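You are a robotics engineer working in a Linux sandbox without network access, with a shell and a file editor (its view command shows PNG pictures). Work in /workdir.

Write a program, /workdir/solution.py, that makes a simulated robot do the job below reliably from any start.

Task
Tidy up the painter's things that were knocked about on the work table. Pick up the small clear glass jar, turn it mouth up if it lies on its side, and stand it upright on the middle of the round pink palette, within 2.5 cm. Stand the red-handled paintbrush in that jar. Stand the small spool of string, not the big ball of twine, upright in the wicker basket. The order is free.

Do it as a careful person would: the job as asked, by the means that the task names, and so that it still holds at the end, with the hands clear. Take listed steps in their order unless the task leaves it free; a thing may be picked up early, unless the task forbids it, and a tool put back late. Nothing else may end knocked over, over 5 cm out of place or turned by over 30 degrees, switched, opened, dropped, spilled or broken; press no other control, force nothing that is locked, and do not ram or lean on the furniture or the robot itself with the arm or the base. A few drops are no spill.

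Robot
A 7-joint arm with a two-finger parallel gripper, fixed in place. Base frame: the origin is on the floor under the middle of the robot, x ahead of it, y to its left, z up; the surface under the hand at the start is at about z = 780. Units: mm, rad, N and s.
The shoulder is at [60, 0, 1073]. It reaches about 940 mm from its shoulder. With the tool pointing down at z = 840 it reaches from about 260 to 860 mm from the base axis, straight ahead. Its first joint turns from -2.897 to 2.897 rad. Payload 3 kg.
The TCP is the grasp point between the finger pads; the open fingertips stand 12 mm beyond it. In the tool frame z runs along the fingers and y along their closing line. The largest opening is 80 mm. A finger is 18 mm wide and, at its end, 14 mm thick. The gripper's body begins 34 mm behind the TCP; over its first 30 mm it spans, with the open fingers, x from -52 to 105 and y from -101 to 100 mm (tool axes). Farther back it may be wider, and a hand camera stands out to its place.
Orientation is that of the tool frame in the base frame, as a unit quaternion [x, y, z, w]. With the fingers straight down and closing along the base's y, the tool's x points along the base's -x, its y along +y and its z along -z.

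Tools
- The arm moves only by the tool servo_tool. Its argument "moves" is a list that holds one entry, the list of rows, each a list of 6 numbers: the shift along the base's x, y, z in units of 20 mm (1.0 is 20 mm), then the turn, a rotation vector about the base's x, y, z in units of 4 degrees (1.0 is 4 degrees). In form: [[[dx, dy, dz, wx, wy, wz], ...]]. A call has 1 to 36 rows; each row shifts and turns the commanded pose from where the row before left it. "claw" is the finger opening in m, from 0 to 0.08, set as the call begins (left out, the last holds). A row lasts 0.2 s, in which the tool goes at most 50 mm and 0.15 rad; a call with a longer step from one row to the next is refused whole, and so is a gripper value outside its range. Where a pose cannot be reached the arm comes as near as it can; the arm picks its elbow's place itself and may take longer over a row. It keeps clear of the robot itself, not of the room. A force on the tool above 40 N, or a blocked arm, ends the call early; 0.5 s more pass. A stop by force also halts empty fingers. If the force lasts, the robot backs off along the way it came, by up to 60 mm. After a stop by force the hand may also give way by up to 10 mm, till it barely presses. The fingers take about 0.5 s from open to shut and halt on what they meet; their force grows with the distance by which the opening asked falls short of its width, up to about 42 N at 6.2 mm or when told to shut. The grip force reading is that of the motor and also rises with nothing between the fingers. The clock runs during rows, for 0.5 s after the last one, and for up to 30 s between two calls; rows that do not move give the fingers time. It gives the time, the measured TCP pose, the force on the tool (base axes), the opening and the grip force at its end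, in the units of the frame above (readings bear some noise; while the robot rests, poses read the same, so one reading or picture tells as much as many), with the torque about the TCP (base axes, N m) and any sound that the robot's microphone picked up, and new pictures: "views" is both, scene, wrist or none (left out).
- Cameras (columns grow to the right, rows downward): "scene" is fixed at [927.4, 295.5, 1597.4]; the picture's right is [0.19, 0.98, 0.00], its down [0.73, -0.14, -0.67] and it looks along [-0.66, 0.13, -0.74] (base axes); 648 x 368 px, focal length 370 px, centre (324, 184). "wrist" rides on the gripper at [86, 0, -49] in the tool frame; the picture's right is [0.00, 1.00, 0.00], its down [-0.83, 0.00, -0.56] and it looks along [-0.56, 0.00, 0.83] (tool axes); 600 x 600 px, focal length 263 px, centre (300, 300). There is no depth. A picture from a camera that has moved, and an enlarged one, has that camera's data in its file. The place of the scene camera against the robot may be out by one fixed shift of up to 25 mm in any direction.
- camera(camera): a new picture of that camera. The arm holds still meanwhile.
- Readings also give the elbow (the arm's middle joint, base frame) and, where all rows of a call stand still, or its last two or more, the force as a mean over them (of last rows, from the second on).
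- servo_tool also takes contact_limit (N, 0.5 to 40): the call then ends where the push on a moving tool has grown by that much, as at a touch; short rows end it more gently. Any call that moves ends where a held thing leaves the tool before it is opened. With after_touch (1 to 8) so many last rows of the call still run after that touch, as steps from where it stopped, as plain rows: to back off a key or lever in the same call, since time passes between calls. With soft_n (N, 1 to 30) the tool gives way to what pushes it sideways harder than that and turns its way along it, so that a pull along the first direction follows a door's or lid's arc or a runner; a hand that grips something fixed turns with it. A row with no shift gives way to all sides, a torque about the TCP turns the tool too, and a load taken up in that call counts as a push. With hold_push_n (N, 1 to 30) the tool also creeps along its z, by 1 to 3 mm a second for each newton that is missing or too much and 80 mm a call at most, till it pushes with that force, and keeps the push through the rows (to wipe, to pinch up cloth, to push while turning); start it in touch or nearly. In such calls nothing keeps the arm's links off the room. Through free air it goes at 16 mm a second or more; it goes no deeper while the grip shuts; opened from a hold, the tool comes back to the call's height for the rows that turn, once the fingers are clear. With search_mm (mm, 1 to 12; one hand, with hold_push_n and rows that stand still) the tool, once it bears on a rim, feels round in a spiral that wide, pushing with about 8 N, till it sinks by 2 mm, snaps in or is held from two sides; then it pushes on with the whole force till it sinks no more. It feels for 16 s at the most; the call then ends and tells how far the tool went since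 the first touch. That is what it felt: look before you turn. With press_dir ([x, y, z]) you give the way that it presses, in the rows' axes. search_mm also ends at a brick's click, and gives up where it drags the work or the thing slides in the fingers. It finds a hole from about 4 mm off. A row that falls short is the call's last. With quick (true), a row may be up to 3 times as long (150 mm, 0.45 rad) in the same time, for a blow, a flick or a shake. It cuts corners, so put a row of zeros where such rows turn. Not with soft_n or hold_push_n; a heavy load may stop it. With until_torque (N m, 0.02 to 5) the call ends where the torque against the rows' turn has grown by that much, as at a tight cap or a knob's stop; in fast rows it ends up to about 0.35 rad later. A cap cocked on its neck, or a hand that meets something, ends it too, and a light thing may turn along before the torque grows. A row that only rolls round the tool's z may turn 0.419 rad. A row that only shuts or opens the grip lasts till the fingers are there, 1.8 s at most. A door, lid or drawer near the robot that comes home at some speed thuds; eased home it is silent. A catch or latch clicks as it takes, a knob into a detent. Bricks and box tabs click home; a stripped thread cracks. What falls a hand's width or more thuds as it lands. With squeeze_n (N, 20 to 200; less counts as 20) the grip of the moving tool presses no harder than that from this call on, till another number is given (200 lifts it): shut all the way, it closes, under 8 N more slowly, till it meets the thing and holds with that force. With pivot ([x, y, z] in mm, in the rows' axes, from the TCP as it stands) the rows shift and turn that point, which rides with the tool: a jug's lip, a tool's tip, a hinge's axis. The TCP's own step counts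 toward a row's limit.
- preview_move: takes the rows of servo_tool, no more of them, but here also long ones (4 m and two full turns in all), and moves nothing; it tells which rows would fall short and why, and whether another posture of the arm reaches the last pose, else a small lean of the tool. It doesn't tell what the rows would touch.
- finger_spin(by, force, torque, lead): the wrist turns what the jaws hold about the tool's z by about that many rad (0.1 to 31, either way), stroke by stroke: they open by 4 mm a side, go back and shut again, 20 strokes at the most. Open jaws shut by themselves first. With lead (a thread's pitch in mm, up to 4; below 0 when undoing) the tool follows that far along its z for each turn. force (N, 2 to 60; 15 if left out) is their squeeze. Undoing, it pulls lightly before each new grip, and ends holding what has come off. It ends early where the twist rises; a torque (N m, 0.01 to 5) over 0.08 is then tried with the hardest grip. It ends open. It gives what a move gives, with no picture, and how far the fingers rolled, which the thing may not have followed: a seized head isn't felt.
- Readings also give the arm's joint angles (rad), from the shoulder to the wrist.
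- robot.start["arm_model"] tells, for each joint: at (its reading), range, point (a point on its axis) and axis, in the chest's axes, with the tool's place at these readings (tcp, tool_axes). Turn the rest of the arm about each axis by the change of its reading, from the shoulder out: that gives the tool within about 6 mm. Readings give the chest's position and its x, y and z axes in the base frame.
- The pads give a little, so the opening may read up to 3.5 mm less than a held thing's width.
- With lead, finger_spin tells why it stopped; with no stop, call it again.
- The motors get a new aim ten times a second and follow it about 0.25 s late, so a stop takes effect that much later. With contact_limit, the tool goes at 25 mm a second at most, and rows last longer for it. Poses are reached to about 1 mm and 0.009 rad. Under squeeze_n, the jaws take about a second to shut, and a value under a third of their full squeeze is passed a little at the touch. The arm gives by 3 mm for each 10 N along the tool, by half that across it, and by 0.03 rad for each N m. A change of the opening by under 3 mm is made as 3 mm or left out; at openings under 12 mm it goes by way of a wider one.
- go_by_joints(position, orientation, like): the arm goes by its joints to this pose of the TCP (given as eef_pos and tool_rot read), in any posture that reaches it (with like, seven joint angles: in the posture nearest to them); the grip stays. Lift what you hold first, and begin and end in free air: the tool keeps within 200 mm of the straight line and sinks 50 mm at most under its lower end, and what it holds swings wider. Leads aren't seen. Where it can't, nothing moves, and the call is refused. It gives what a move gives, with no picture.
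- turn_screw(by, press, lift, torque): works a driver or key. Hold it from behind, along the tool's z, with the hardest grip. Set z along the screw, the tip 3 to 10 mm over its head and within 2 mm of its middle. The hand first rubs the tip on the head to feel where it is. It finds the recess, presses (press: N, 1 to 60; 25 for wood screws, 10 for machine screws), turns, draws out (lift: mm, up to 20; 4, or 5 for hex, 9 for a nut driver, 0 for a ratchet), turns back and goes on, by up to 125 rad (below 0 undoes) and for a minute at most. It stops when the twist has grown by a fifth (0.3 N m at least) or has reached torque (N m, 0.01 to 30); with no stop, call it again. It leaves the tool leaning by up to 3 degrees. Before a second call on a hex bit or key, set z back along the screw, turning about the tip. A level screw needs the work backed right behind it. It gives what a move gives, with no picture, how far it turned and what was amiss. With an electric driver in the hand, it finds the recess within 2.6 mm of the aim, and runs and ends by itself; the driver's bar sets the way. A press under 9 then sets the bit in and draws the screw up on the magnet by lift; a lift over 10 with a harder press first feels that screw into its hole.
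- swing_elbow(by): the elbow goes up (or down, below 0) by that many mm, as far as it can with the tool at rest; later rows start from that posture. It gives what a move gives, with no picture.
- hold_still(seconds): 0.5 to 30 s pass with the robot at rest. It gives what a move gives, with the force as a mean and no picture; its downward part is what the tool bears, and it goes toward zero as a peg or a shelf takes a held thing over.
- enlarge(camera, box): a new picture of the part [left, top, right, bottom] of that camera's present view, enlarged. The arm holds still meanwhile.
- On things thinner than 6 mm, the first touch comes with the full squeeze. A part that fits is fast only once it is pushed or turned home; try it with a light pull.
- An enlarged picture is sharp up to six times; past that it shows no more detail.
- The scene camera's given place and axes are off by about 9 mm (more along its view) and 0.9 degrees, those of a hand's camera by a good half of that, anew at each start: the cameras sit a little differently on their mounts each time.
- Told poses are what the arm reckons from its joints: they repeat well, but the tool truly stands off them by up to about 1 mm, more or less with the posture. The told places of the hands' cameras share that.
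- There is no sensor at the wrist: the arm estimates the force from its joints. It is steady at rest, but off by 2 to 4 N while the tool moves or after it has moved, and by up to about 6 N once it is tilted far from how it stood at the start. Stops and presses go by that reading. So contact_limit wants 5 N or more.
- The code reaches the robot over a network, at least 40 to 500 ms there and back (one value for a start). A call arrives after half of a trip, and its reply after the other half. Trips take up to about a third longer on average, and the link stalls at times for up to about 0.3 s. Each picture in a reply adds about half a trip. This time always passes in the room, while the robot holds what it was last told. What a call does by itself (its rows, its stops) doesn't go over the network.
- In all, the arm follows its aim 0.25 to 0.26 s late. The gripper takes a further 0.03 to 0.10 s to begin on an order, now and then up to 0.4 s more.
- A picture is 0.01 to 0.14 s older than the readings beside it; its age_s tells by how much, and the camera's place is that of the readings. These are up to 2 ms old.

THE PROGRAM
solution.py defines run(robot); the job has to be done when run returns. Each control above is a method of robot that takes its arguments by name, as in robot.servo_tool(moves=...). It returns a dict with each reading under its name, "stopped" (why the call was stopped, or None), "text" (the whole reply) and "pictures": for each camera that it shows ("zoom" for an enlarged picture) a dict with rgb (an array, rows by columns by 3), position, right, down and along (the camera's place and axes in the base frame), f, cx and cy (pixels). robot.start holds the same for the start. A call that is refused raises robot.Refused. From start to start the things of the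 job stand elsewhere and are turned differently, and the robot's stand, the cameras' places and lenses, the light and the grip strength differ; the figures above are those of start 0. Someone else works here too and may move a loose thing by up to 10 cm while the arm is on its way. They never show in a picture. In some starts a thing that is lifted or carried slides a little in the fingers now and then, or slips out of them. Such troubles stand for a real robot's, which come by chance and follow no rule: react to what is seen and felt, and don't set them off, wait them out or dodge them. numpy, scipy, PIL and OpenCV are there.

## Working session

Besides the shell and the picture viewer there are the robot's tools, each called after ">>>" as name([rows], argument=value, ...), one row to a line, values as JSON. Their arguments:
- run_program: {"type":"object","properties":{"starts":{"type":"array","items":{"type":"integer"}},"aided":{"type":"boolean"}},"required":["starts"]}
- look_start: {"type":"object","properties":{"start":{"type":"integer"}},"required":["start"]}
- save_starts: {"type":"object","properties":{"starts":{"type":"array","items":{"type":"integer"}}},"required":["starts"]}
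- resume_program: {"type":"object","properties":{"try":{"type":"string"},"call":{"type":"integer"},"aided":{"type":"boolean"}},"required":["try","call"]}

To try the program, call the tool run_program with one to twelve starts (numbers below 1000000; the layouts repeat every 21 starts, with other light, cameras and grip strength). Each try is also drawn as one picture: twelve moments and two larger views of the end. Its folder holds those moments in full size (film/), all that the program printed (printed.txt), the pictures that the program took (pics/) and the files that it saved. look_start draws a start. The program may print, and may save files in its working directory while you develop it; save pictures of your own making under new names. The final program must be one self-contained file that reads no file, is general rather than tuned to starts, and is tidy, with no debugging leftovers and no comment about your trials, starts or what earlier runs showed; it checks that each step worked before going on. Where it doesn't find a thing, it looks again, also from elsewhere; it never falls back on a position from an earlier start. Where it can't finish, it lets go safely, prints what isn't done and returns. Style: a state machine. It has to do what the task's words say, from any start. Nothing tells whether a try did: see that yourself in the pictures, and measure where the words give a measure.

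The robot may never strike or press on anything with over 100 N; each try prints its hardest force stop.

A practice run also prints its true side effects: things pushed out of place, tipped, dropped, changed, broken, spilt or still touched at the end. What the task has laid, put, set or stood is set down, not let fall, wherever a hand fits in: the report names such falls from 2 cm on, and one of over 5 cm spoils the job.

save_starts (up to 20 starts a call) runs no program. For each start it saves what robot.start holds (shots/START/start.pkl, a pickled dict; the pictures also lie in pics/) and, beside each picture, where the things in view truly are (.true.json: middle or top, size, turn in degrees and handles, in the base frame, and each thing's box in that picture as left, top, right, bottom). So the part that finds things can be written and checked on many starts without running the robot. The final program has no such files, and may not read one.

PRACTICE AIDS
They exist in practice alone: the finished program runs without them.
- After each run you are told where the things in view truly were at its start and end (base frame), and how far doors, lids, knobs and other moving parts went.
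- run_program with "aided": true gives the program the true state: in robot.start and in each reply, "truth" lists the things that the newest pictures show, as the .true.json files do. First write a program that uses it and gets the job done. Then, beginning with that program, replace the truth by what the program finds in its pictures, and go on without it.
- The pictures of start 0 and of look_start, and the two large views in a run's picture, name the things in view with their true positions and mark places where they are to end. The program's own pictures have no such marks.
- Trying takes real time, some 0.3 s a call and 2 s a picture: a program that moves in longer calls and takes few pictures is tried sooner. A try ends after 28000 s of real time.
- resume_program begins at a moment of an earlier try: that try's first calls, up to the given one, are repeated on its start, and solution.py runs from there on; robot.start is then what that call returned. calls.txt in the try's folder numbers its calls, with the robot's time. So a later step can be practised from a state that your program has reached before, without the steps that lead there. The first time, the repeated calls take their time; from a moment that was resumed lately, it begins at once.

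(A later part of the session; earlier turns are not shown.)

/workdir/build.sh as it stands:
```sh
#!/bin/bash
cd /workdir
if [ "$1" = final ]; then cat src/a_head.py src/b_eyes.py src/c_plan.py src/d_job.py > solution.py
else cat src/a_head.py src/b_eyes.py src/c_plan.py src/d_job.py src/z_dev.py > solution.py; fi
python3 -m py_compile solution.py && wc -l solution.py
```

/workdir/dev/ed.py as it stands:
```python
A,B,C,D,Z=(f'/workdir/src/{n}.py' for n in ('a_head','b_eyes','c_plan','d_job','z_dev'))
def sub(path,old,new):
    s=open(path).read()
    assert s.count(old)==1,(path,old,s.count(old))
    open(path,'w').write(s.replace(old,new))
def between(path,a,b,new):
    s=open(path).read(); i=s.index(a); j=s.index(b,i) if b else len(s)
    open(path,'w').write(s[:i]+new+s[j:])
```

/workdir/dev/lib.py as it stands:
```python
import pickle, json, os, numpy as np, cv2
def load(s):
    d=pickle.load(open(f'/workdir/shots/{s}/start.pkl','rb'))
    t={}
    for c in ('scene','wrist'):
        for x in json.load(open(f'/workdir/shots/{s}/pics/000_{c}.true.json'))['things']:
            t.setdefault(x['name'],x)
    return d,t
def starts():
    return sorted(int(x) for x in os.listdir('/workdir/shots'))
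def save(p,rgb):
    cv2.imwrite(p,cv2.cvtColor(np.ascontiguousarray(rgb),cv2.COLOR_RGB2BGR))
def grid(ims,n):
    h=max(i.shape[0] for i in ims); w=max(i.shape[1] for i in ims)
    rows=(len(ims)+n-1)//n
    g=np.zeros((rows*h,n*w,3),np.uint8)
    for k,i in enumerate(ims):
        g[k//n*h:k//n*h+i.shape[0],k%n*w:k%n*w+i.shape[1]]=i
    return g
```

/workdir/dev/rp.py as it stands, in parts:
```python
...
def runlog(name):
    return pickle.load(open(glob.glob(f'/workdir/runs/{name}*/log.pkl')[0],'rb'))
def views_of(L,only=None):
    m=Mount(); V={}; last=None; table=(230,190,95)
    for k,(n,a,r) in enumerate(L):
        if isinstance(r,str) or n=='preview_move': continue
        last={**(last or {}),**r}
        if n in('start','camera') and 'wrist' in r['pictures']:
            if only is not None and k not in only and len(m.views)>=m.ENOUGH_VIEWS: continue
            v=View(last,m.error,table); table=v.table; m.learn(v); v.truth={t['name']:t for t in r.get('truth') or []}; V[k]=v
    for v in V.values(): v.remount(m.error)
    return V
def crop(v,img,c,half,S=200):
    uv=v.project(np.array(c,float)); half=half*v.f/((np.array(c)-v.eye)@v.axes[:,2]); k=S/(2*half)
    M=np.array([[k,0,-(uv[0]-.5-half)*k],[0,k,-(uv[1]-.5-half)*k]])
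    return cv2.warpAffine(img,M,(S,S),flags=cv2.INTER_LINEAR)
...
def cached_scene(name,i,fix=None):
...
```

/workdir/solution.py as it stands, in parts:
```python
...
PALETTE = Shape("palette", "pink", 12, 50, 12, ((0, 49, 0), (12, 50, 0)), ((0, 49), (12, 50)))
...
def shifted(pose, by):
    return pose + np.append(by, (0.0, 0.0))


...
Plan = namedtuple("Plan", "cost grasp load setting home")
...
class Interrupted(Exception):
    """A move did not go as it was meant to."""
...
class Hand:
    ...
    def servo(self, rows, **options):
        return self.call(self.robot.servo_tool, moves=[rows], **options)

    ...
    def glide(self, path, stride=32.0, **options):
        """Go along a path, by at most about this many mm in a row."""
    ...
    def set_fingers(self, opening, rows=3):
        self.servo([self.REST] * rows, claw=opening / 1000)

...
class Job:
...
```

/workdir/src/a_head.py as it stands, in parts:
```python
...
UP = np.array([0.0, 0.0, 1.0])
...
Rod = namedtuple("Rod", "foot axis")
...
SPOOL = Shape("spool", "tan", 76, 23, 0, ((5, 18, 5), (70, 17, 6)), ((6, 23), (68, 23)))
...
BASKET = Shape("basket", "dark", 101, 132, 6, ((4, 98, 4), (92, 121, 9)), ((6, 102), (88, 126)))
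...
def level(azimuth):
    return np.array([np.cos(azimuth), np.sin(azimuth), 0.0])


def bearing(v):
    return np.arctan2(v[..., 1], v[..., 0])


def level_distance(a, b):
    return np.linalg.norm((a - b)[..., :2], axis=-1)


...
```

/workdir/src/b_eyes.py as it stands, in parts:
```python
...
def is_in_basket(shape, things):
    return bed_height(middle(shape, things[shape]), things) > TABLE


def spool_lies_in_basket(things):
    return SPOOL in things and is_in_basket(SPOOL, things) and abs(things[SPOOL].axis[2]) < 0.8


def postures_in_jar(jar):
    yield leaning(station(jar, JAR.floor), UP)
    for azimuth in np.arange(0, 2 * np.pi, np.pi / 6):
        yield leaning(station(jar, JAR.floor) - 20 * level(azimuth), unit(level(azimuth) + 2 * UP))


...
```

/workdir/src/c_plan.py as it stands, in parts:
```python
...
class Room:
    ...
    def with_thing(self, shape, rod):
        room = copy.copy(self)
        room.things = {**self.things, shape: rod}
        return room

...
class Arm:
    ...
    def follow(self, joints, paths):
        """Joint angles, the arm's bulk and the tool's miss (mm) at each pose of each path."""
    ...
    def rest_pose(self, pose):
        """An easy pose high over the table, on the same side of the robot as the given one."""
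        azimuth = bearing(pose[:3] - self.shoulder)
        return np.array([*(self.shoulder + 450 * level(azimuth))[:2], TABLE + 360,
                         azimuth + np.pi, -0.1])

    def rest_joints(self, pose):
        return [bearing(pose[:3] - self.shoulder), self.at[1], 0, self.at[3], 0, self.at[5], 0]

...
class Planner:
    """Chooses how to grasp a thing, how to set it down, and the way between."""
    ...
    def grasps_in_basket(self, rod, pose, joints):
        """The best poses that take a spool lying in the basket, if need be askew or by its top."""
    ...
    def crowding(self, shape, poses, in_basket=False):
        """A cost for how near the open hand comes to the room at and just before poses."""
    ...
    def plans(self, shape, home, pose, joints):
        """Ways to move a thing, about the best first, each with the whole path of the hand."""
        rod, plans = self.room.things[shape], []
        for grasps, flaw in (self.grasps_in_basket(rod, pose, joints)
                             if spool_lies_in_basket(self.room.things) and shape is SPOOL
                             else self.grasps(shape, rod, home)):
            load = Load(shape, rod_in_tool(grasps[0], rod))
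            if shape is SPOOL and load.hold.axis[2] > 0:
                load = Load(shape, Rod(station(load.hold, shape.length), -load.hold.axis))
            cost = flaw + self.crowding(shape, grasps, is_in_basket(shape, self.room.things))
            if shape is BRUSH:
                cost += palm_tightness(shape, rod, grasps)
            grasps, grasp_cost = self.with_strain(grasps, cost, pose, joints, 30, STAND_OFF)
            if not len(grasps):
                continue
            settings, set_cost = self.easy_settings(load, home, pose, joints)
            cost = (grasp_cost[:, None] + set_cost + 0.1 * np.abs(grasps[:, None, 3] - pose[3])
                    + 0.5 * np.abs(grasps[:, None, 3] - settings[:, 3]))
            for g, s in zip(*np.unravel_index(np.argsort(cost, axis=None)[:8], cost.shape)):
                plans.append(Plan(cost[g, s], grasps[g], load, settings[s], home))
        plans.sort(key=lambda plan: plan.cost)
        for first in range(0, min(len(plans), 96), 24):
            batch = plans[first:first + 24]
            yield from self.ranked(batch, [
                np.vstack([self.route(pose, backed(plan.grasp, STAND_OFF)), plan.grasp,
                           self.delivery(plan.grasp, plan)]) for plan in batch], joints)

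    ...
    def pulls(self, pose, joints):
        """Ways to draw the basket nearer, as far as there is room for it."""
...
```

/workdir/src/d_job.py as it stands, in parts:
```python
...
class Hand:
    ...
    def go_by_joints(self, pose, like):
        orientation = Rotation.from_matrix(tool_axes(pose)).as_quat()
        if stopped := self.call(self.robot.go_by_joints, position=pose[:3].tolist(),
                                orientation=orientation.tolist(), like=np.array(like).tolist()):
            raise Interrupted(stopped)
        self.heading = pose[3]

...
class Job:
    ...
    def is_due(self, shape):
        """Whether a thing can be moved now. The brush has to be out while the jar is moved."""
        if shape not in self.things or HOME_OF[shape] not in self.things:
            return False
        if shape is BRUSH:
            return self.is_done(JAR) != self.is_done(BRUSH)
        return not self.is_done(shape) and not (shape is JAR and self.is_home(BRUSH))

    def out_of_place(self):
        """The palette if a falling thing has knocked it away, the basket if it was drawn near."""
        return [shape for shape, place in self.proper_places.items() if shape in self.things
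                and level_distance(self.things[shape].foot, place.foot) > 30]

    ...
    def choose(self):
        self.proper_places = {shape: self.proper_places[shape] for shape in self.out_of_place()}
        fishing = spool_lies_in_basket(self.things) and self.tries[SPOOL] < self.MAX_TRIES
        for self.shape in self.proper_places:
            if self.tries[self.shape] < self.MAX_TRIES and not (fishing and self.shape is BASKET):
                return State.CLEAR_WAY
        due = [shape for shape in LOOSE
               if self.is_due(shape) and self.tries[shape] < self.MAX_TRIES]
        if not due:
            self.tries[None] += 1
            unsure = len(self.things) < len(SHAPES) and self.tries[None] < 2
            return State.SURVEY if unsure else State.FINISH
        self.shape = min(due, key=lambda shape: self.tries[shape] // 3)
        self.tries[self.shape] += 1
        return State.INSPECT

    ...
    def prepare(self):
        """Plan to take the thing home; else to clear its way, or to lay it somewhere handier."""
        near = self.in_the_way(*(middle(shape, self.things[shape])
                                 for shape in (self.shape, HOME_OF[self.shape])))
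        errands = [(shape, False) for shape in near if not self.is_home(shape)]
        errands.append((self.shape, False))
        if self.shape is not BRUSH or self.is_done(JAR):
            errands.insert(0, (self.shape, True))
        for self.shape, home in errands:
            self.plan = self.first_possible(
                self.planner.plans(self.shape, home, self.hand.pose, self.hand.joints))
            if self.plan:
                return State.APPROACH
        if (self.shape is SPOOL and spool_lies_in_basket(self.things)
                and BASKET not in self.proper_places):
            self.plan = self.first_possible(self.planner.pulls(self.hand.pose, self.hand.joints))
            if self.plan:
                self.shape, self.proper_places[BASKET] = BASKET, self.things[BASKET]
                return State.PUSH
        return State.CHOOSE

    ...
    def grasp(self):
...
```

```bash
cd /workdir && python3 - <<'PY'
exec(open('dev/ed.py').read())
sub(D,'''        fishing = spool_lies_in_basket(self.things) and self.tries[SPOOL] < self.MAX_TRIES
''','''        fishing = self.is_to_be_fished() and self.tries[SPOOL] < self.MAX_TRIES
''')
sub(D,'''        if (self.shape is SPOOL and spool_lies_in_basket(self.things)
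                and BASKET not in self.proper_places):
''','''        if self.shape is SPOOL and self.is_to_be_fished() and BASKET not in self.proper_places:
''')
sub(D,'''    def out_of_place(self):''','''    def is_to_be_fished(self):
        return self.is_due(SPOOL) and is_in_basket(SPOOL, self.things)

    def out_of_place(self):''')
between(B,'def spool_lies_in_basket','def postures_in_jar','')
sub(C,'''        for grasps, flaw in (self.grasps_in_basket(rod, pose, joints)
                             if spool_lies_in_basket(self.room.things) and shape is SPOOL
                             else self.grasps(shape, rod, home)):
''','''        in_basket = is_in_basket(shape, self.room.things)
        for grasps, flaw in (self.grasps_in_basket(rod, pose, joints)
                             if in_basket and shape is SPOOL and abs(rod.axis[2]) < 0.8
                             else self.grasps(shape, rod, home)):
''')
sub(C,"self.crowding(shape, grasps, is_in_basket(shape, self.room.things))","self.crowding(shape, grasps, in_basket)")
PY
./build.sh
cat > dev/inb3.py <<'EOF'
exec(open('/workdir/dev/rp.py').read())
for name in sys.argv[1].split(','):
    P,pose,J=cached_scene(name,0); b=P.room.things[BASKET]; az=bearing(b.foot-P.arm.shoulder)
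    pose=P.arm.rest_pose(np.append(b.foot,(0,0))); J=np.array(P.arm.rest_joints(pose),float)
    J=P.arm.follow(J,np.array([[pose]*6]))[0][0,-1]
    pl=next(iter(P.pulls(pose,J)),None)
    print(name,'basket at',level_distance(b.foot,P.arm.shoulder).round(),'pull',pl and (level_distance(pl[0].grasp[:3],pl[0].setting[:3])-14).round(),end=': ')
    for r,a in [(35,0),(35,1.57),(68,0),(68,.8),(68,1.57),(68,2.3),(68,3.14)]:
        Q=Planner(P.arm,P.room.with_thing(SPOOL,Rod(b.foot+6*UP+r*level(az+a),UP)))
        p=next(iter(Q.plans(SPOOL,True,pose,J)),None); q=p or next(iter(Q.plans(SPOOL,False,pose,J)),None)
        print(f'({r},{a})', 'H' if p else 'P' if q else '-', end=' ',flush=True)
    print()
EOF
time python3 dev/inb3.py 007_start1,007_start4,007_start5,008_start0,006_start15,008_start12,012_start16,007_start3,007_start2,008_start8
```

```text
1825 solution.py
007_start1 basket at 866.0 pull 130.0: (35,0) - (35,1.57) H (68,0) - (68,0.8) - (68,1.57) - (68,2.3) H (68,3.14) H 
007_start4 basket at 807.0 pull 130.0: (35,0) H (35,1.57) H (68,0) H (68,0.8) H (68,1.57) H (68,2.3) H (68,3.14) H 
007_start5 basket at 827.0 pull 130.0: (35,0) H (35,1.57) H (68,0) - (68,0.8) - (68,1.57) H (68,2.3) H (68,3.14) H 
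008_start0 basket at 831.0 pull 130.0: (35,0) H (35,1.57) H (68,0) - (68,0.8) - (68,1.57) H (68,2.3) H (68,3.14) H 
006_start15 basket at 893.0 pull None: (35,0) - (35,1.57) - (68,0) - (68,0.8) - (68,1.57) - (68,2.3) - (68,3.14) H 
008_start12 basket at 872.0 pull 130.0: (35,0) - (35,1.57) H (68,0) - (68,0.8) - (68,1.57) - (68,2.3) H (68,3.14) H 
012_start16 basket at 902.0 pull None: (35,0) - (35,1.57) - (68,0) - (68,0.8) - (68,1.57) - (68,2.3) - (68,3.14) H 
007_start3 basket at 847.0 pull 130.0: (35,0) H (35,1.57) H (68,0) - (68,0.8) - (68,1.57) - (68,2.3) H (68,3.14) H 
007_start2 basket at 847.0 pull 100.0: (35,0) H (35,1.57) H (68,0) - (68,0.8) - (68,1.57) - (68,2.3) H (68,3.14) H 
008_start8 basket at 847.0 pull 100.0: (35,0) H (35,1.57) H (68,0) - (68,0.8) - (68,1.57) - (68,2.3) H (68,3.14) H 
real	1m48.504s
user	1m47.720s
sys	0m0.640s
```

```bash
cd /workdir && python3 - <<'PY'
exec(open('dev/ed.py').read())
between(C,'''        height = max(14.5''','''            plans.append(Plan(cost, stroke[0]''','''        height, leans = {PALETTE: (14.5, (0,)), BASKET: (86, (0, 0.3, -0.3))}[shape]
        headings = np.concatenate([self.arm.headings(now, bearing(s * way)) for s in (1, -1)])
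        plans, paths = [], []
        for heading, lean in itertools.product(headings, leans):
            stroke = np.array([(*(point + ahead * way + height * UP), heading, lean)
                               for point in (now - 14 * way, now, (now + goal) / 2, goal)])
            cost = self.crowding(shape, stroke).max() + 5 * abs(lean)
''')
PY
./build.sh; cat > /tmp/t2.py <<'EOF'
exec(open('/workdir/dev/rp.py').read())
for name in '006_start15,012_start16,009_start6,007_start1,008_start10,009_start13,009_start14,009_start17,009_start7,012_start18,012_start19,012_start20,006_start11'.split(','):
    P,pose,J=cached_scene(name,0); b=P.room.things[BASKET]
    pose=P.arm.rest_pose(np.append(b.foot,(0,0))); J=np.array(P.arm.rest_joints(pose),float)
    J=P.arm.follow(J,np.array([[pose]*6]))[0][0,-1]
    pl=next(iter(P.pulls(pose,J)),None)
    print(name,level_distance(b.foot,P.arm.shoulder).round(),pl and ((level_distance(pl[0].grasp[:3],pl[0].setting[:3])-14).round(),pl[0].grasp[3:]))
EOF
python3 /tmp/t2.py
cat > dev/hook_drop.py <<'EOF'

# ---- dev experiment: drop the spool into the basket on purpose so that it tips, and do the spool only
_rng = np.random.default_rng(); _drops = [1]
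_set_down, _is_due = Job.set_down, Job.is_due
def _dropping(j):
    if j.shape is SPOOL and j.plan.home and _drops[0] > 0:
        _drops[0] -= 1
        out = bearing(j.hand.pose[:3] - j.arm.shoulder)
        j.hand.glide(shifted(j.hand.pose, 40 * UP - 35 * level(out)), 10)
        w = level(out - np.pi / 2 + _rng.uniform(-1.5, 1.5)) * -_rng.uniform(48, 60) / 4 / 9
        j.hand.servo([[0, 0, 0, *w]] * 9)
        j.hand.set_fingers(80, 4)
        j.hand.servo([[-.2 * np.cos(out), -.2 * np.sin(out), 0.3, *-w]] * 9)
        raise Interrupted('dropped on purpose')
    return _set_down(j)
Job.set_down = _dropping
Job.is_due = lambda j, s: s is SPOOL and _is_due(j, s)
EOF
cat dev/hook_drop.py >> solution.py
```

```text
1826 solution.py
006_start15 893.0 (np.float64(130.0), array([3.41, 0.3 ]))
012_start16 902.0 (np.float64(130.0), array([3.85, 0.3 ]))
009_start6 903.0 (np.float64(130.0), array([3.16, 0.3 ]))
007_start1 866.0 (np.float64(130.0), array([7.1, 0. ]))
008_start10 841.0 (np.float64(130.0), array([7.25, 0.  ]))
009_start13 805.0 (np.float64(70.0), array([7.04, 0.  ]))
009_start14 829.0 (np.float64(70.0), array([6.9, 0. ]))
009_start17 813.0 (np.float64(100.0), array([7.11, 0.  ]))
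009_start7 833.0 (np.float64(130.0), array([6.29, 0.  ]))
012_start18 820.0 (np.float64(130.0), array([6.42, 0.  ]))
012_start19 857.0 (np.float64(130.0), array([7.19, 0.  ]))
012_start20 859.0 (np.float64(100.0), array([3.99, 0.  ]))
006_start11 846.0 (np.float64(130.0), array([7.04, 0.  ]))
```

>>> run_program(starts=[0,1,2,3,4,15], aided=true)

```text
start 0: the program ran to its end; ended at 672 s after 285 calls; force stops 0; side effects: twine spool tipped; twine spool was dropped, not set down; picture: runs/024_start0/film.png
truly, at the start (base frame, mm): brush jar middle [398.0, 378.0, 811.0], turned -140.0 degrees; round palette middle [308.0, 499.0, 786.0], turned 6.0 degrees; string spool middle [227.0, 614.0, 818.0], turned 28.0 degrees; wicker basket top [594.0, 641.0, 786.0], turned -31.0 degrees; wash brush middle [137.0, 431.0, 786.0], turned -48.0 degrees; wash brush jar top [425.0, 350.0, 810.0], turned -140.0 degrees
truly, at the end (base frame, mm): brush jar middle [398.0, 378.0, 811.0], turned -140.0 degrees; round palette middle [308.0, 499.0, 786.0], turned 6.0 degrees; string spool middle [593.0, 635.0, 824.0], turned 79.0 degrees; wicker basket top [592.0, 636.0, 786.0], turned -29.0 degrees; wash brush middle [137.0, 431.0, 786.0], turned -48.0 degrees; wash brush jar top [425.0, 350.0, 810.0], turned -140.0 degrees
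truly, parts that move: stickered laptop lid turns from 0 (shut) to 135 (open) degrees: 107 at the start, 107 to 107 on the way, 107 at the end
set_down was interrupted: dropped on purpose
carry was interrupted: stopped in row 4: the held thing left the tool; the commanded pose is now the measured one
carry was interrupted: stopped in row 5: the held thing left the tool; the commanded pose is now the measured one
carry was interrupted: stopped in row 8: the held thing left the tool; the commanded pose is now the measured one
Not done: the jar does not stand on the middle of the palette; the brush does not stand in the jar

start 1: the program ran to its end; ended at 100 s after 45 calls; force stops 0; side effects: twine spool was dropped, not set down; picture: runs/024_start1/film.png
truly, at the start (base frame, mm): brush jar middle [434.0, 343.0, 811.0], turned -140.0 degrees; round palette middle [260.0, 446.0, 786.0], turned -103.0 degrees; string spool middle [361.0, 560.0, 818.0], turned -178.0 degrees; wicker basket top [657.0, 633.0, 786.0], turned 75.0 degrees; wash brush middle [291.0, 197.0, 786.0], turned -44.0 degrees; wash brush jar top [461.0, 315.0, 810.0], turned -140.0 degrees
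truly, at the end (base frame, mm): brush jar middle [434.0, 343.0, 811.0], turned -140.0 degrees; round palette middle [260.0, 446.0, 786.0], turned -103.0 degrees; string spool middle [630.0, 610.0, 824.0], turned 165.0 degrees; wicker basket top [657.0, 633.0, 786.0], turned 75.0 degrees; wash brush middle [291.0, 197.0, 786.0], turned -44.0 degrees; wash brush jar top [461.0, 315.0, 810.0], turned -140.0 degrees; wicker basket middle [657.0, 633.0, 830.0], turned 75.0 degrees; twine ball middle [514.0, 250.0, 829.0], turned 135.0 degrees; stickered laptop lid middle [901.0, 307.0, 876.0], turned to 107.0 degrees (shut 0.0, open 135.0); red folder middle [366.0, 830.0, 782.0], turned 149.0 degrees; drawing pad middle [356.0, 838.0, 785.0], turned 145.0 degrees
truly, parts that move: stickered laptop lid turns from 0 (shut) to 135 (open) degrees: 107 at the start, 107 to 107 on the way, 107 at the end
set_down was interrupted: dropped on purpose
recover was interrupted: row 1 steps farther than a row can; nothing moved
unwind was interrupted: row 1 steps farther than a row can; nothing moved
let_go was interrupted: row 1 steps farther than a row can; nothing moved
Not done: the spool does not stand in the basket; the jar does not stand on the middle of the palette; the brush does not stand in the jar

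start 2: the program ran to its end; ended at 233 s after 115 calls; force stops 0; side effects: none; picture: runs/024_start2/film.png
truly, at the start (base frame, mm): brush jar middle [469.0, 378.0, 811.0], turned -140.0 degrees; round palette middle [378.0, 320.0, 786.0], turned -65.0 degrees; string spool middle [168.0, 355.0, 818.0], turned -47.0 degrees; wicker basket top [629.0, 631.0, 786.0], turned -35.0 degrees; wash brush middle [127.0, 482.0, 786.0], turned 56.0 degrees; wash brush jar top [496.0, 350.0, 810.0], turned -140.0 degrees; twine offcut middle [40.0, 681.0, 782.0]; card set middle [221.0, 768.0, 825.0], turned 157.0 degrees; card set middle [228.0, 769.0, 828.0], turned 162.0 degrees; card set middle [219.0, 764.0, 822.0], turned 165.0 degrees; card set middle [214.0, 762.0, 819.0], turned 153.0 degrees; card set middle [209.0, 764.0, 816.0], turned 161.0 degrees
truly, at the end (base frame, mm): brush jar middle [469.0, 378.0, 811.0], turned -140.0 degrees; round palette middle [378.0, 320.0, 786.0], turned -65.0 degrees; string spool middle [597.0, 593.0, 824.0], turned -21.0 degrees; wicker basket top [629.0, 631.0, 786.0], turned -35.0 degrees; wash brush middle [127.0, 482.0, 786.0], turned 56.0 degrees; wash brush jar top [496.0, 350.0, 810.0], turned -140.0 degrees; twine ball middle [549.0, 285.0, 829.0], turned 135.0 degrees
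truly, parts that move: stickered laptop lid turns from 0 (shut) to 135 (open) degrees: 107 at the start, 107 to 107 on the way, 107 at the end
carry was interrupted: stopped in row 10: the held thing left the tool; the commanded pose is now the measured one
set_down was interrupted: dropped on purpose
Not done: the jar does not stand on the middle of the palette; the brush does not stand in the jar

start 3: the program ran to its end; ended at 101 s after 50 calls; force stops 0; side effects: twine spool tipped; twine spool was dropped, not set down; picture: runs/024_start3/film.png
truly, at the start (base frame, mm): brush jar middle [549.0, -64.0, 811.0], turned 175.0 degrees; round palette middle [491.0, 259.0, 786.0], turned 179.0 degrees; string spool middle [329.0, 474.0, 818.0], turned -59.0 degrees; wicker basket top [911.0, -13.0, 786.0], turned 101.0 degrees; wash brush middle [380.0, -7.0, 786.0], turned 175.0 degrees; wash brush jar top [548.0, -103.0, 810.0], turned 175.0 degrees; twine ball middle [540.0, -186.0, 829.0], turned 90.0 degrees
truly, at the end (base frame, mm): brush jar middle [549.0, -64.0, 811.0], turned 175.0 degrees; string spool middle [894.0, 31.0, 809.0], turned -20.0 degrees; wicker basket top [911.0, -12.0, 786.0], turned 101.0 degrees; wash brush middle [380.0, -7.0, 786.0], turned 175.0 degrees; wash brush jar top [548.0, -103.0, 810.0], turned 175.0 degrees; wicker basket middle [911.0, -12.0, 830.0], turned 101.0 degrees; twine ball middle [540.0, -186.0, 829.0], turned 90.0 degrees; red folder middle [846.0, 329.0, 782.0], turned 104.0 degrees; drawing pad middle [845.0, 341.0, 785.0], turned 100.0 degrees; stickered laptop lid middle [855.0, -420.0, 876.0], turned to 107.0 degrees (shut 0.0, open 135.0)
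truly, parts that move: stickered laptop lid turns from 0 (shut) to 135 (open) degrees: 107 at the start, 107 to 107 on the way, 107 at the end
set_down was interrupted: dropped on purpose
recover was interrupted: row 1 steps farther than a row can; nothing moved
unwind was interrupted: row 1 steps farther than a row can; nothing moved
let_go was interrupted: row 1 steps farther than a row can; nothing moved
Not done: the spool does not stand in the basket; the jar does not stand on the middle of the palette; the brush does not stand in the jar

start 4: the program ran to its end; ended at 89 s after 45 calls; force stops 0; side effects: twine spool was dropped, not set down; picture: runs/024_start4/film.png
truly, at the start (base frame, mm): brush jar middle [481.0, -14.0, 811.0], turned 4.0 degrees; round palette middle [517.0, 239.0, 786.0], turned -16.0 degrees; string spool middle [338.0, 304.0, 818.0], turned -31.0 degrees; wicker basket top [869.0, 56.0, 786.0], turned -20.0 degrees; wash brush middle [423.0, 66.0, 786.0], turned 26.0 degrees; wash brush jar top [481.0, -52.0, 810.0], turned 4.0 degrees; twine ball middle [490.0, -136.0, 829.0], turned 90.0 degrees
truly, at the end (base frame, mm): brush jar middle [481.0, -14.0, 811.0], turned 4.0 degrees; round palette middle [517.0, 239.0, 786.0], turned -16.0 degrees; string spool middle [811.0, 53.0, 824.0], turned -15.0 degrees; wicker basket top [869.0, 56.0, 786.0], turned -20.0 degrees; wash brush middle [423.0, 66.0, 786.0], turned 26.0 degrees; wash brush jar top [481.0, -52.0, 810.0], turned 4.0 degrees; wicker basket middle [869.0, 56.0, 830.0], turned -20.0 degrees; twine ball middle [490.0, -136.0, 829.0], turned 90.0 degrees; red folder middle [796.0, 379.0, 782.0], turned 104.0 degrees; drawing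 pad middle [795.0, 391.0, 785.0], turned 100.0 degrees; card packet middle [784.0, 406.0, 789.0], turned 126.0 degrees
truly, parts that move: stickered laptop lid turns from 0 (shut) to 135 (open) degrees: 107 at the start, 107 to 107 on the way, 107 at the end
set_down was interrupted: dropped on purpose
recover was interrupted: row 1 steps farther than a row can; nothing moved
unwind was interrupted: row 1 steps farther than a row can; nothing moved
let_go was interrupted: row 1 steps farther than a row can; nothing moved
Not done: the spool does not stand in the basket; the jar does not stand on the middle of the palette; the brush does not stand in the jar

start 15: the program ran to its end; ended at 94 s after 45 calls; force stops 0; side effects: twine spool was dropped, not set down; picture: runs/024_start15/film.png
truly, at the start (base frame, mm): brush jar middle [484.0, 213.0, 819.0], turned 56.0 degrees; round palette middle [465.0, 272.0, 786.0], turned -174.0 degrees; string spool middle [294.0, 403.0, 818.0], turned -159.0 degrees; wicker basket top [925.0, 237.0, 786.0], turned 40.0 degrees; wash brush middle [301.0, 181.0, 786.0], turned 61.0 degrees; wash brush jar top [485.0, 176.0, 810.0], turned 56.0 degrees; twine ball middle [490.0, 67.0, 829.0], turned 91.0 degrees
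truly, at the end (base frame, mm): brush jar middle [484.0, 213.0, 819.0], turned 56.0 degrees; round palette middle [465.0, 272.0, 786.0], turned -174.0 degrees; string spool middle [861.0, 208.0, 824.0], turned -124.0 degrees; wicker basket top [925.0, 237.0, 786.0], turned 40.0 degrees; wash brush middle [301.0, 181.0, 786.0], turned 61.0 degrees; wash brush jar top [485.0, 176.0, 810.0], turned 56.0 degrees; wicker basket middle [925.0, 237.0, 830.0], turned 40.0 degrees; stickered laptop lid middle [805.0, -170.0, 876.0], turned to 107.0 degrees (shut 0.0, open 135.0); twine ball middle [490.0, 67.0, 829.0], turned 91.0 degrees
truly, parts that move: stickered laptop lid turns from 0 (shut) to 135 (open) degrees: 107 at the start, 107 to 107 on the way, 107 at the end
set_down was interrupted: dropped on purpose
recover was interrupted: row 1 steps farther than a row can; nothing moved
unwind was interrupted: row 1 steps farther than a row can; nothing moved
let_go was interrupted: row 1 steps farther than a row can; nothing moved
Not done: the spool does not stand in the basket; the jar does not stand on the middle of the palette; the brush does not stand in the jar
```

```bash
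cd /workdir && dev/sum.sh 024_start0 024_start2 | cut -c1-170 | grep -v "search basket"; grep -n "spool" runs/024_start0/dev.txt | grep "refit" | awk '{print $1,$4,$7,$8,$9,$10,$NF}' | tr '\n' ';' | cut -c1-1500; python3 - <<'EOF'
import pickle
L=pickle.load(open('/workdir/runs/024_start0/log.pkl','rb'))
seen=None
for k,(n,a,r) in enumerate(L):
    if isinstance(r,dict):
        for t in r.get('truth') or []:
            if t['name']=='string spool':
                s={k:v for k,v in t.items() if k not in('box','name','boxes')}
                key=(round(s['tilt']/20),)+tuple(round(x/30) for x in s['centre'])
                if key!=seen: print(k,s); seen=key
EOF
```

```text
===== 024_start0
PREP#24 plan cost 6.7 spool home=True g=[227. 615. 841.][434. -17.] s=[595. 643. 847.][409. -17.]
SURV#43 refit spool 0.02 seen 3.6 [222. 636. 818.] [0. 0. 1.] err [-392.55 41.21 9.] tilt90
PREP#59 no plan
PREP#59 no plan
PREP#59 push cost 0.0 [542.68 578.5 866. 7.16 0.] [450.42 467.94 866. 7.16 0.]
SURV#66 refit basket 0.09 seen 2.3 [589. 640. 830.] [0. 0. 1.] err [78.45 96.51] tiltNone
SURV#66 refit spool 0.02 seen 2.0 [618. 577. 804.] [0.99 -0.12 0.03] err [82.59 76.55 -4.88] tilt90
PREP#82 no plan
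PREP#82 plan cost 35.8 spool home=False g=[530. 511. 824.][308. -34.] s=[582. 67. 817.][232. -32.]
GRAS#85 hold sc 0.66 d=23 [16. -24. 53.] 27.3 w=43.9 at [530. 511. 845.] err [-2.5 0.41 -0.98] tilt90 mine67
CARR#92 #93 z=896.1 w=0.0 F=[-1.3, 1.7, 0.4] stopped in row 4: the held thing left the tool; the commanded pose is now the measured one
CARR#92 !! carry stopped in row 4: the held thing left the tool; the commanded pose is now the measured one
PREP#112 no plan
PREP#112 plan cost 18.0 spool home=False g=[518. 539. 820.][135. 0.] s=[582. 115. 846.][133. -86.]
GRAS#116 hold sc 0.81 d=10 [-66. -7. 11.] -80.5 w=45.1 at [518. 539. 840.] err [-4.64 0.13 6.07] tilt90 mine81
CARR#123 hold sc 0.78 d=16 [-72. -2. 16.] -87.8 w=43.5 at [583. 115. 866.] err [-1.75 -0.14 -0.73] tilt178 mine2
CLEA#141 push cost 0.3 [408.55 423.1 866. 7.15 0.] [505.15 536.09 866. 7.15 0.]
SURV#152 refit basket 0.05 seen 2.9 [507. 541. 830.] [0. 0. 1.] err [-84.64 -94.64] tiltNone
PREP#168 plan cost 6.7 spool home=True g=[610. 149. 841.][359. -17.] s=[591. 636. 847.][379. -17.]
CARR#178 #179 z=885.4 w=0.0 F=[-0.9, -0.6, 0.6] stopped in row 5: the held thing left the tool; the commanded pose is now the measured one
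CARR#178 !! carry stopped in row 5: the held thing left the tool; the commanded pose is now the measured one
RECO#179 JOINTS go_by_joints [0.36 -0.28 0.01 2.17 0. 1.34 0.] [479.8, 163.0, 1140.1] None
SURV#183 refit spool 0.00 seen 1.8 [598. 158. 818.] [0. 0. 1.] err [-20.86 -20.83 0.] tilt180
PREP#199 plan cost 6.7 spool home=True g=[620. 179. 841.][377. -17.] s=[593. 637. 847.][394. -17.]
CARR#209 #210 z=912.5 w=0.0 F=[-1.5, 1.3, 0.1] stopped in row 8: the held thing left the tool; the commanded pose is now the measured one
CARR#209 !! carry stopped in row 8: the held thing left the tool; the commanded pose is now the measured one
SURV#213 refit spool 0.00 seen 1.8 [618. 180. 818.] [0. 0. 1.] err [-20.52 -88.18 0.] tilt180
PREP#229 plan cost 6.6 spool home=True g=[639. 268. 841.][384. -17.] s=[594. 637. 847.][379. -17.]
GRAS#232 hold sc 0.86 d=16 [-21. -1. 74.] -16.3 w=43.5 at [639. 269. 861.] err [-0.01 1.52 1.28] tilt180 mine1
PREP#259 plan cost 6.6 spool home=True g=[640. 269. 841.][384. -17.] s=[593. 636. 847.][394. -17.] | tops 192 184 170 116 191 191 193
===== 024_start2
PREP#24 plan cost 7.9 spool home=True g=[168. 355. 841.][313. -23.] s=[629. 633. 847.][377. -23.]
CARR#34 #35 z=919.2 w=0.0 F=[-1.3, -1.5, -0.7] stopped in row 10: the held thing left the tool; the commanded pose is now the measured one
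CARR#34 !! carry stopped in row 10: the held thing left the tool; the commanded pose is now the measured one
SURV#38 refit spool 0.03 seen 2.1 [156. 355. 818.] [0. 0. 1.] err [-100.6 -108.82 0.] tilt0
PREP#55 plan cost 6.9 spool home=True g=[257. 464. 836.][381. -17.] s=[630. 631. 842.][407. -17.]
ALIG#67 SHORT row 3 (row 3: the arm is stretched; short by 1.0 mm and 0.105 rad)
RECO#73 JOINTS go_by_joints [0.76 -0.28 0.07 2.17 0.02 1.34 -0.01] [361.9, 334.2, 1139.5] None
SURV#77 refit spool 0.01 seen 3.4 [247. 468. 818.] [0. 0. 1.] err [-347.57 -125.66 -6.] tilt0
PREP#93 plan cost 11.7 spool home=True g=[595. 594. 857.][392. -10.] s=[604. 606. 857.][392. -10.] | tops 198 186 183
11: 0.97 [227. 615. 818.] [0. tilt0;16: 0.96 [226. 615. 818.] [0. tilt0;36: 0.02 [222. 636. 818.] [0. tilt90;45: 0.98 [614. 596. 810.] [ tilt90;60: 0.02 [618. 577. 804.] [ tilt90;69: 0.93 [533. 502. 811.] [-0.95 tilt90;75: 0.86 [534. 502. 810.] [ tilt90;95: 0.84 [530. 510. 810.] [ tilt90;104: 0.95 [528. 510. 812.] [ tilt90;110: 0.93 [529. 510. 812.] [ tilt90;135: 0.97 [612. 148. 818.] [0. tilt180;154: 0.91 [612. 147. 818.] [0. tilt180;163: 0.86 [610. 149. 818.] [0. tilt180;168: 0.99 [609. 150. 818.] [0. tilt180;189: 0.00 [598. 158. 818.] [0. tilt180;198: 0.94 [620. 179. 818.] [0. tilt180;203: 0.99 [618. 180. 818.] [0. tilt180;223: 0.00 [618. 180. 818.] [0. tilt180;232: 0.96 [639. 268. 818.] [0. tilt180;237: 0.95 [639. 269. 818.] [0. tilt180;254: 0.95 [642. 268. 818.] [0. tilt180;263: 0.86 [640. 269. 818.] [0. tilt180;268: 0.96 [639. 270. 818.] [0. tilt180;290: 0.91 [593. 636. 824.] [0. tilt180;
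0 {'centre': [227.0, 614.0, 818.0], 'size': [46.0, 46.0, 76.0], 'yaw': 28.0, 'tilt': 0, 'foot_top_z': [780.0, 856.0]}
33 {'centre': [227.0, 614.0, 838.0], 'size': [46.0, 46.0, 76.0], 'yaw': 28.0, 'tilt': 1, 'foot_top_z': [799.0, 876.0]}
35 {'centre': [595.0, 643.0, 946.0], 'size': [46.0, 46.0, 76.0], 'yaw': 3.0, 'tilt': 0, 'foot_top_z': [908.0, 984.0]}
37 {'centre': [573.0, 616.0, 986.0], 'size': [46.0, 46.0, 76.0], 'yaw': 3.0, 'tilt': 1, 'foot_top_z': [947.0, 1024.0]}
38 {'centre': [584.0, 603.0, 994.0], 'size': [46.0, 46.0, 76.0], 'yaw': 14.0, 'tilt': 49, 'foot_top_z': [945.0, 1044.0]}
39 {'centre': [615.0, 595.0, 809.0], 'size': [46.0, 46.0, 76.0], 'yaw': 71.0, 'tilt': 90, 'foot_top_z': [777.0, 842.0]}
63 {'centre': [535.0, 500.0, 809.0], 'size': [46.0, 46.0, 76.0], 'yaw': 72.0, 'tilt': 90, 'foot_top_z': [777.0, 841.0]}
91 {'centre': [544.0, 499.0, 826.0], 'size': [46.0, 46.0, 76.0], 'yaw': 51.0, 'tilt': 90, 'foot_top_z': [794.0, 858.0]}
93 {'centre': [529.0, 508.0, 809.0], 'size': [46.0, 46.0, 76.0], 'yaw': 45.0, 'tilt': 90, 'foot_top_z': [777.0, 841.0]}
122 {'centre': [538.0, 514.0, 829.0], 'size': [46.0, 46.0, 76.0], 'yaw': 39.0, 'tilt': 90, 'foot_top_z': [796.0, 861.0]}
124 {'centre': [575.0, 123.0, 832.0], 'size': [46.0, 46.0, 76.0], 'yaw': 90.0, 'tilt': 178, 'foot_top_z': [793.0, 871.0]}
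127 {'centre': [610.0, 149.0, 839.0], 'size': [46.0, 46.0, 76.0], 'yaw': 79.0, 'tilt': 179, 'foot_top_z': [800.0, 877.0]}
130 {'centre': [610.0, 149.0, 818.0], 'size': [46.0, 46.0, 76.0], 'yaw': 78.0, 'tilt': 179, 'foot_top_z': [780.0, 857.0]}
177 {'centre': [609.0, 150.0, 838.0], 'size': [46.0, 46.0, 76.0], 'yaw': 78.0, 'tilt': 180, 'foot_top_z': [800.0, 876.0]}
179 {'centre': [619.0, 179.0, 818.0], 'size': [46.0, 46.0, 76.0], 'yaw': 73.0, 'tilt': 180, 'foot_top_z': [780.0, 856.0]}
208 {'centre': [618.0, 180.0, 838.0], 'size': [46.0, 46.0, 76.0], 'yaw': 73.0, 'tilt': 180, 'foot_top_z': [800.0, 876.0]}
210 {'centre': [639.0, 268.0, 818.0], 'size': [46.0, 46.0, 76.0], 'yaw': 70.0, 'tilt': 180, 'foot_top_z': [780.0, 856.0]}
268 {'centre': [639.0, 269.0, 838.0], 'size': [46.0, 46.0, 76.0], 'yaw': 69.0, 'tilt': 180, 'foot_top_z': [800.0, 876.0]}
270 {'centre': [594.0, 636.0, 946.0], 'size': [46.0, 46.0, 76.0], 'yaw': 79.0, 'tilt': 180, 'foot_top_z': [907.0, 984.0]}
272 {'centre': [593.0, 636.0, 875.0], 'size': [46.0, 46.0, 76.0], 'yaw': 79.0, 'tilt': 180, 'foot_top_z': [837.0, 913.0]}
273 {'centre': [593.0, 636.0, 838.0], 'size': [46.0, 46.0, 76.0], 'yaw': 79.0, 'tilt': 180, 'foot_top_z': [800.0, 876.0]}
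274 {'centre': [593.0, 636.0, 824.0], 'size': [46.0, 46.0, 76.0], 'yaw': 79.0, 'tilt': 180, 'foot_top_z': [786.0, 862.0]}
```

```bash
cd /workdir && cat > /tmp/t3.py <<'EOF'
exec(open('/workdir/dev/rp.py').read())
def tiles(name,ks):
    L=runlog(name); V=views_of(L[:max(ks)+1],ks); out=[]
    for k in ks:
        v=V[k]; t=v.truth['string spool']; im=crop(v,v.rgb,t['centre'],58,250).copy()
        cv2.putText(im,f"{k} t{t['tilt']} y{t['yaw']}",(3,14),0,.5,(0,0,255),1); out.append(im)
    return out
def near(name,lo,hi,n):
    L=runlog(name); c=[]
    for k,(nm,a,r) in enumerate(L):
        if nm=='camera' and lo<=k<=hi:
            t=[t for t in r.get('truth') or [] if t['name']=='string spool']
            if t: c.append((np.linalg.norm(np.array(r['pictures']['wrist']['position'])-t[0]['centre']),k))
    return sorted(k for _,k in sorted(c)[:n])
rows=[tiles('024_start0',near('024_start0',0,33,5)),tiles('024_start0',near('024_start0',140,178,5)),tiles('024_start0',near('024_start0',40,92,5)),tiles('021_start68',near('021_start68',85,110,5))]
cv2.imwrite('/tmp/ends.png',np.vstack([np.hstack(r) for r in rows])[...,::-1])
EOF
python3 /tmp/t3.py
```

```text
(no output)
```

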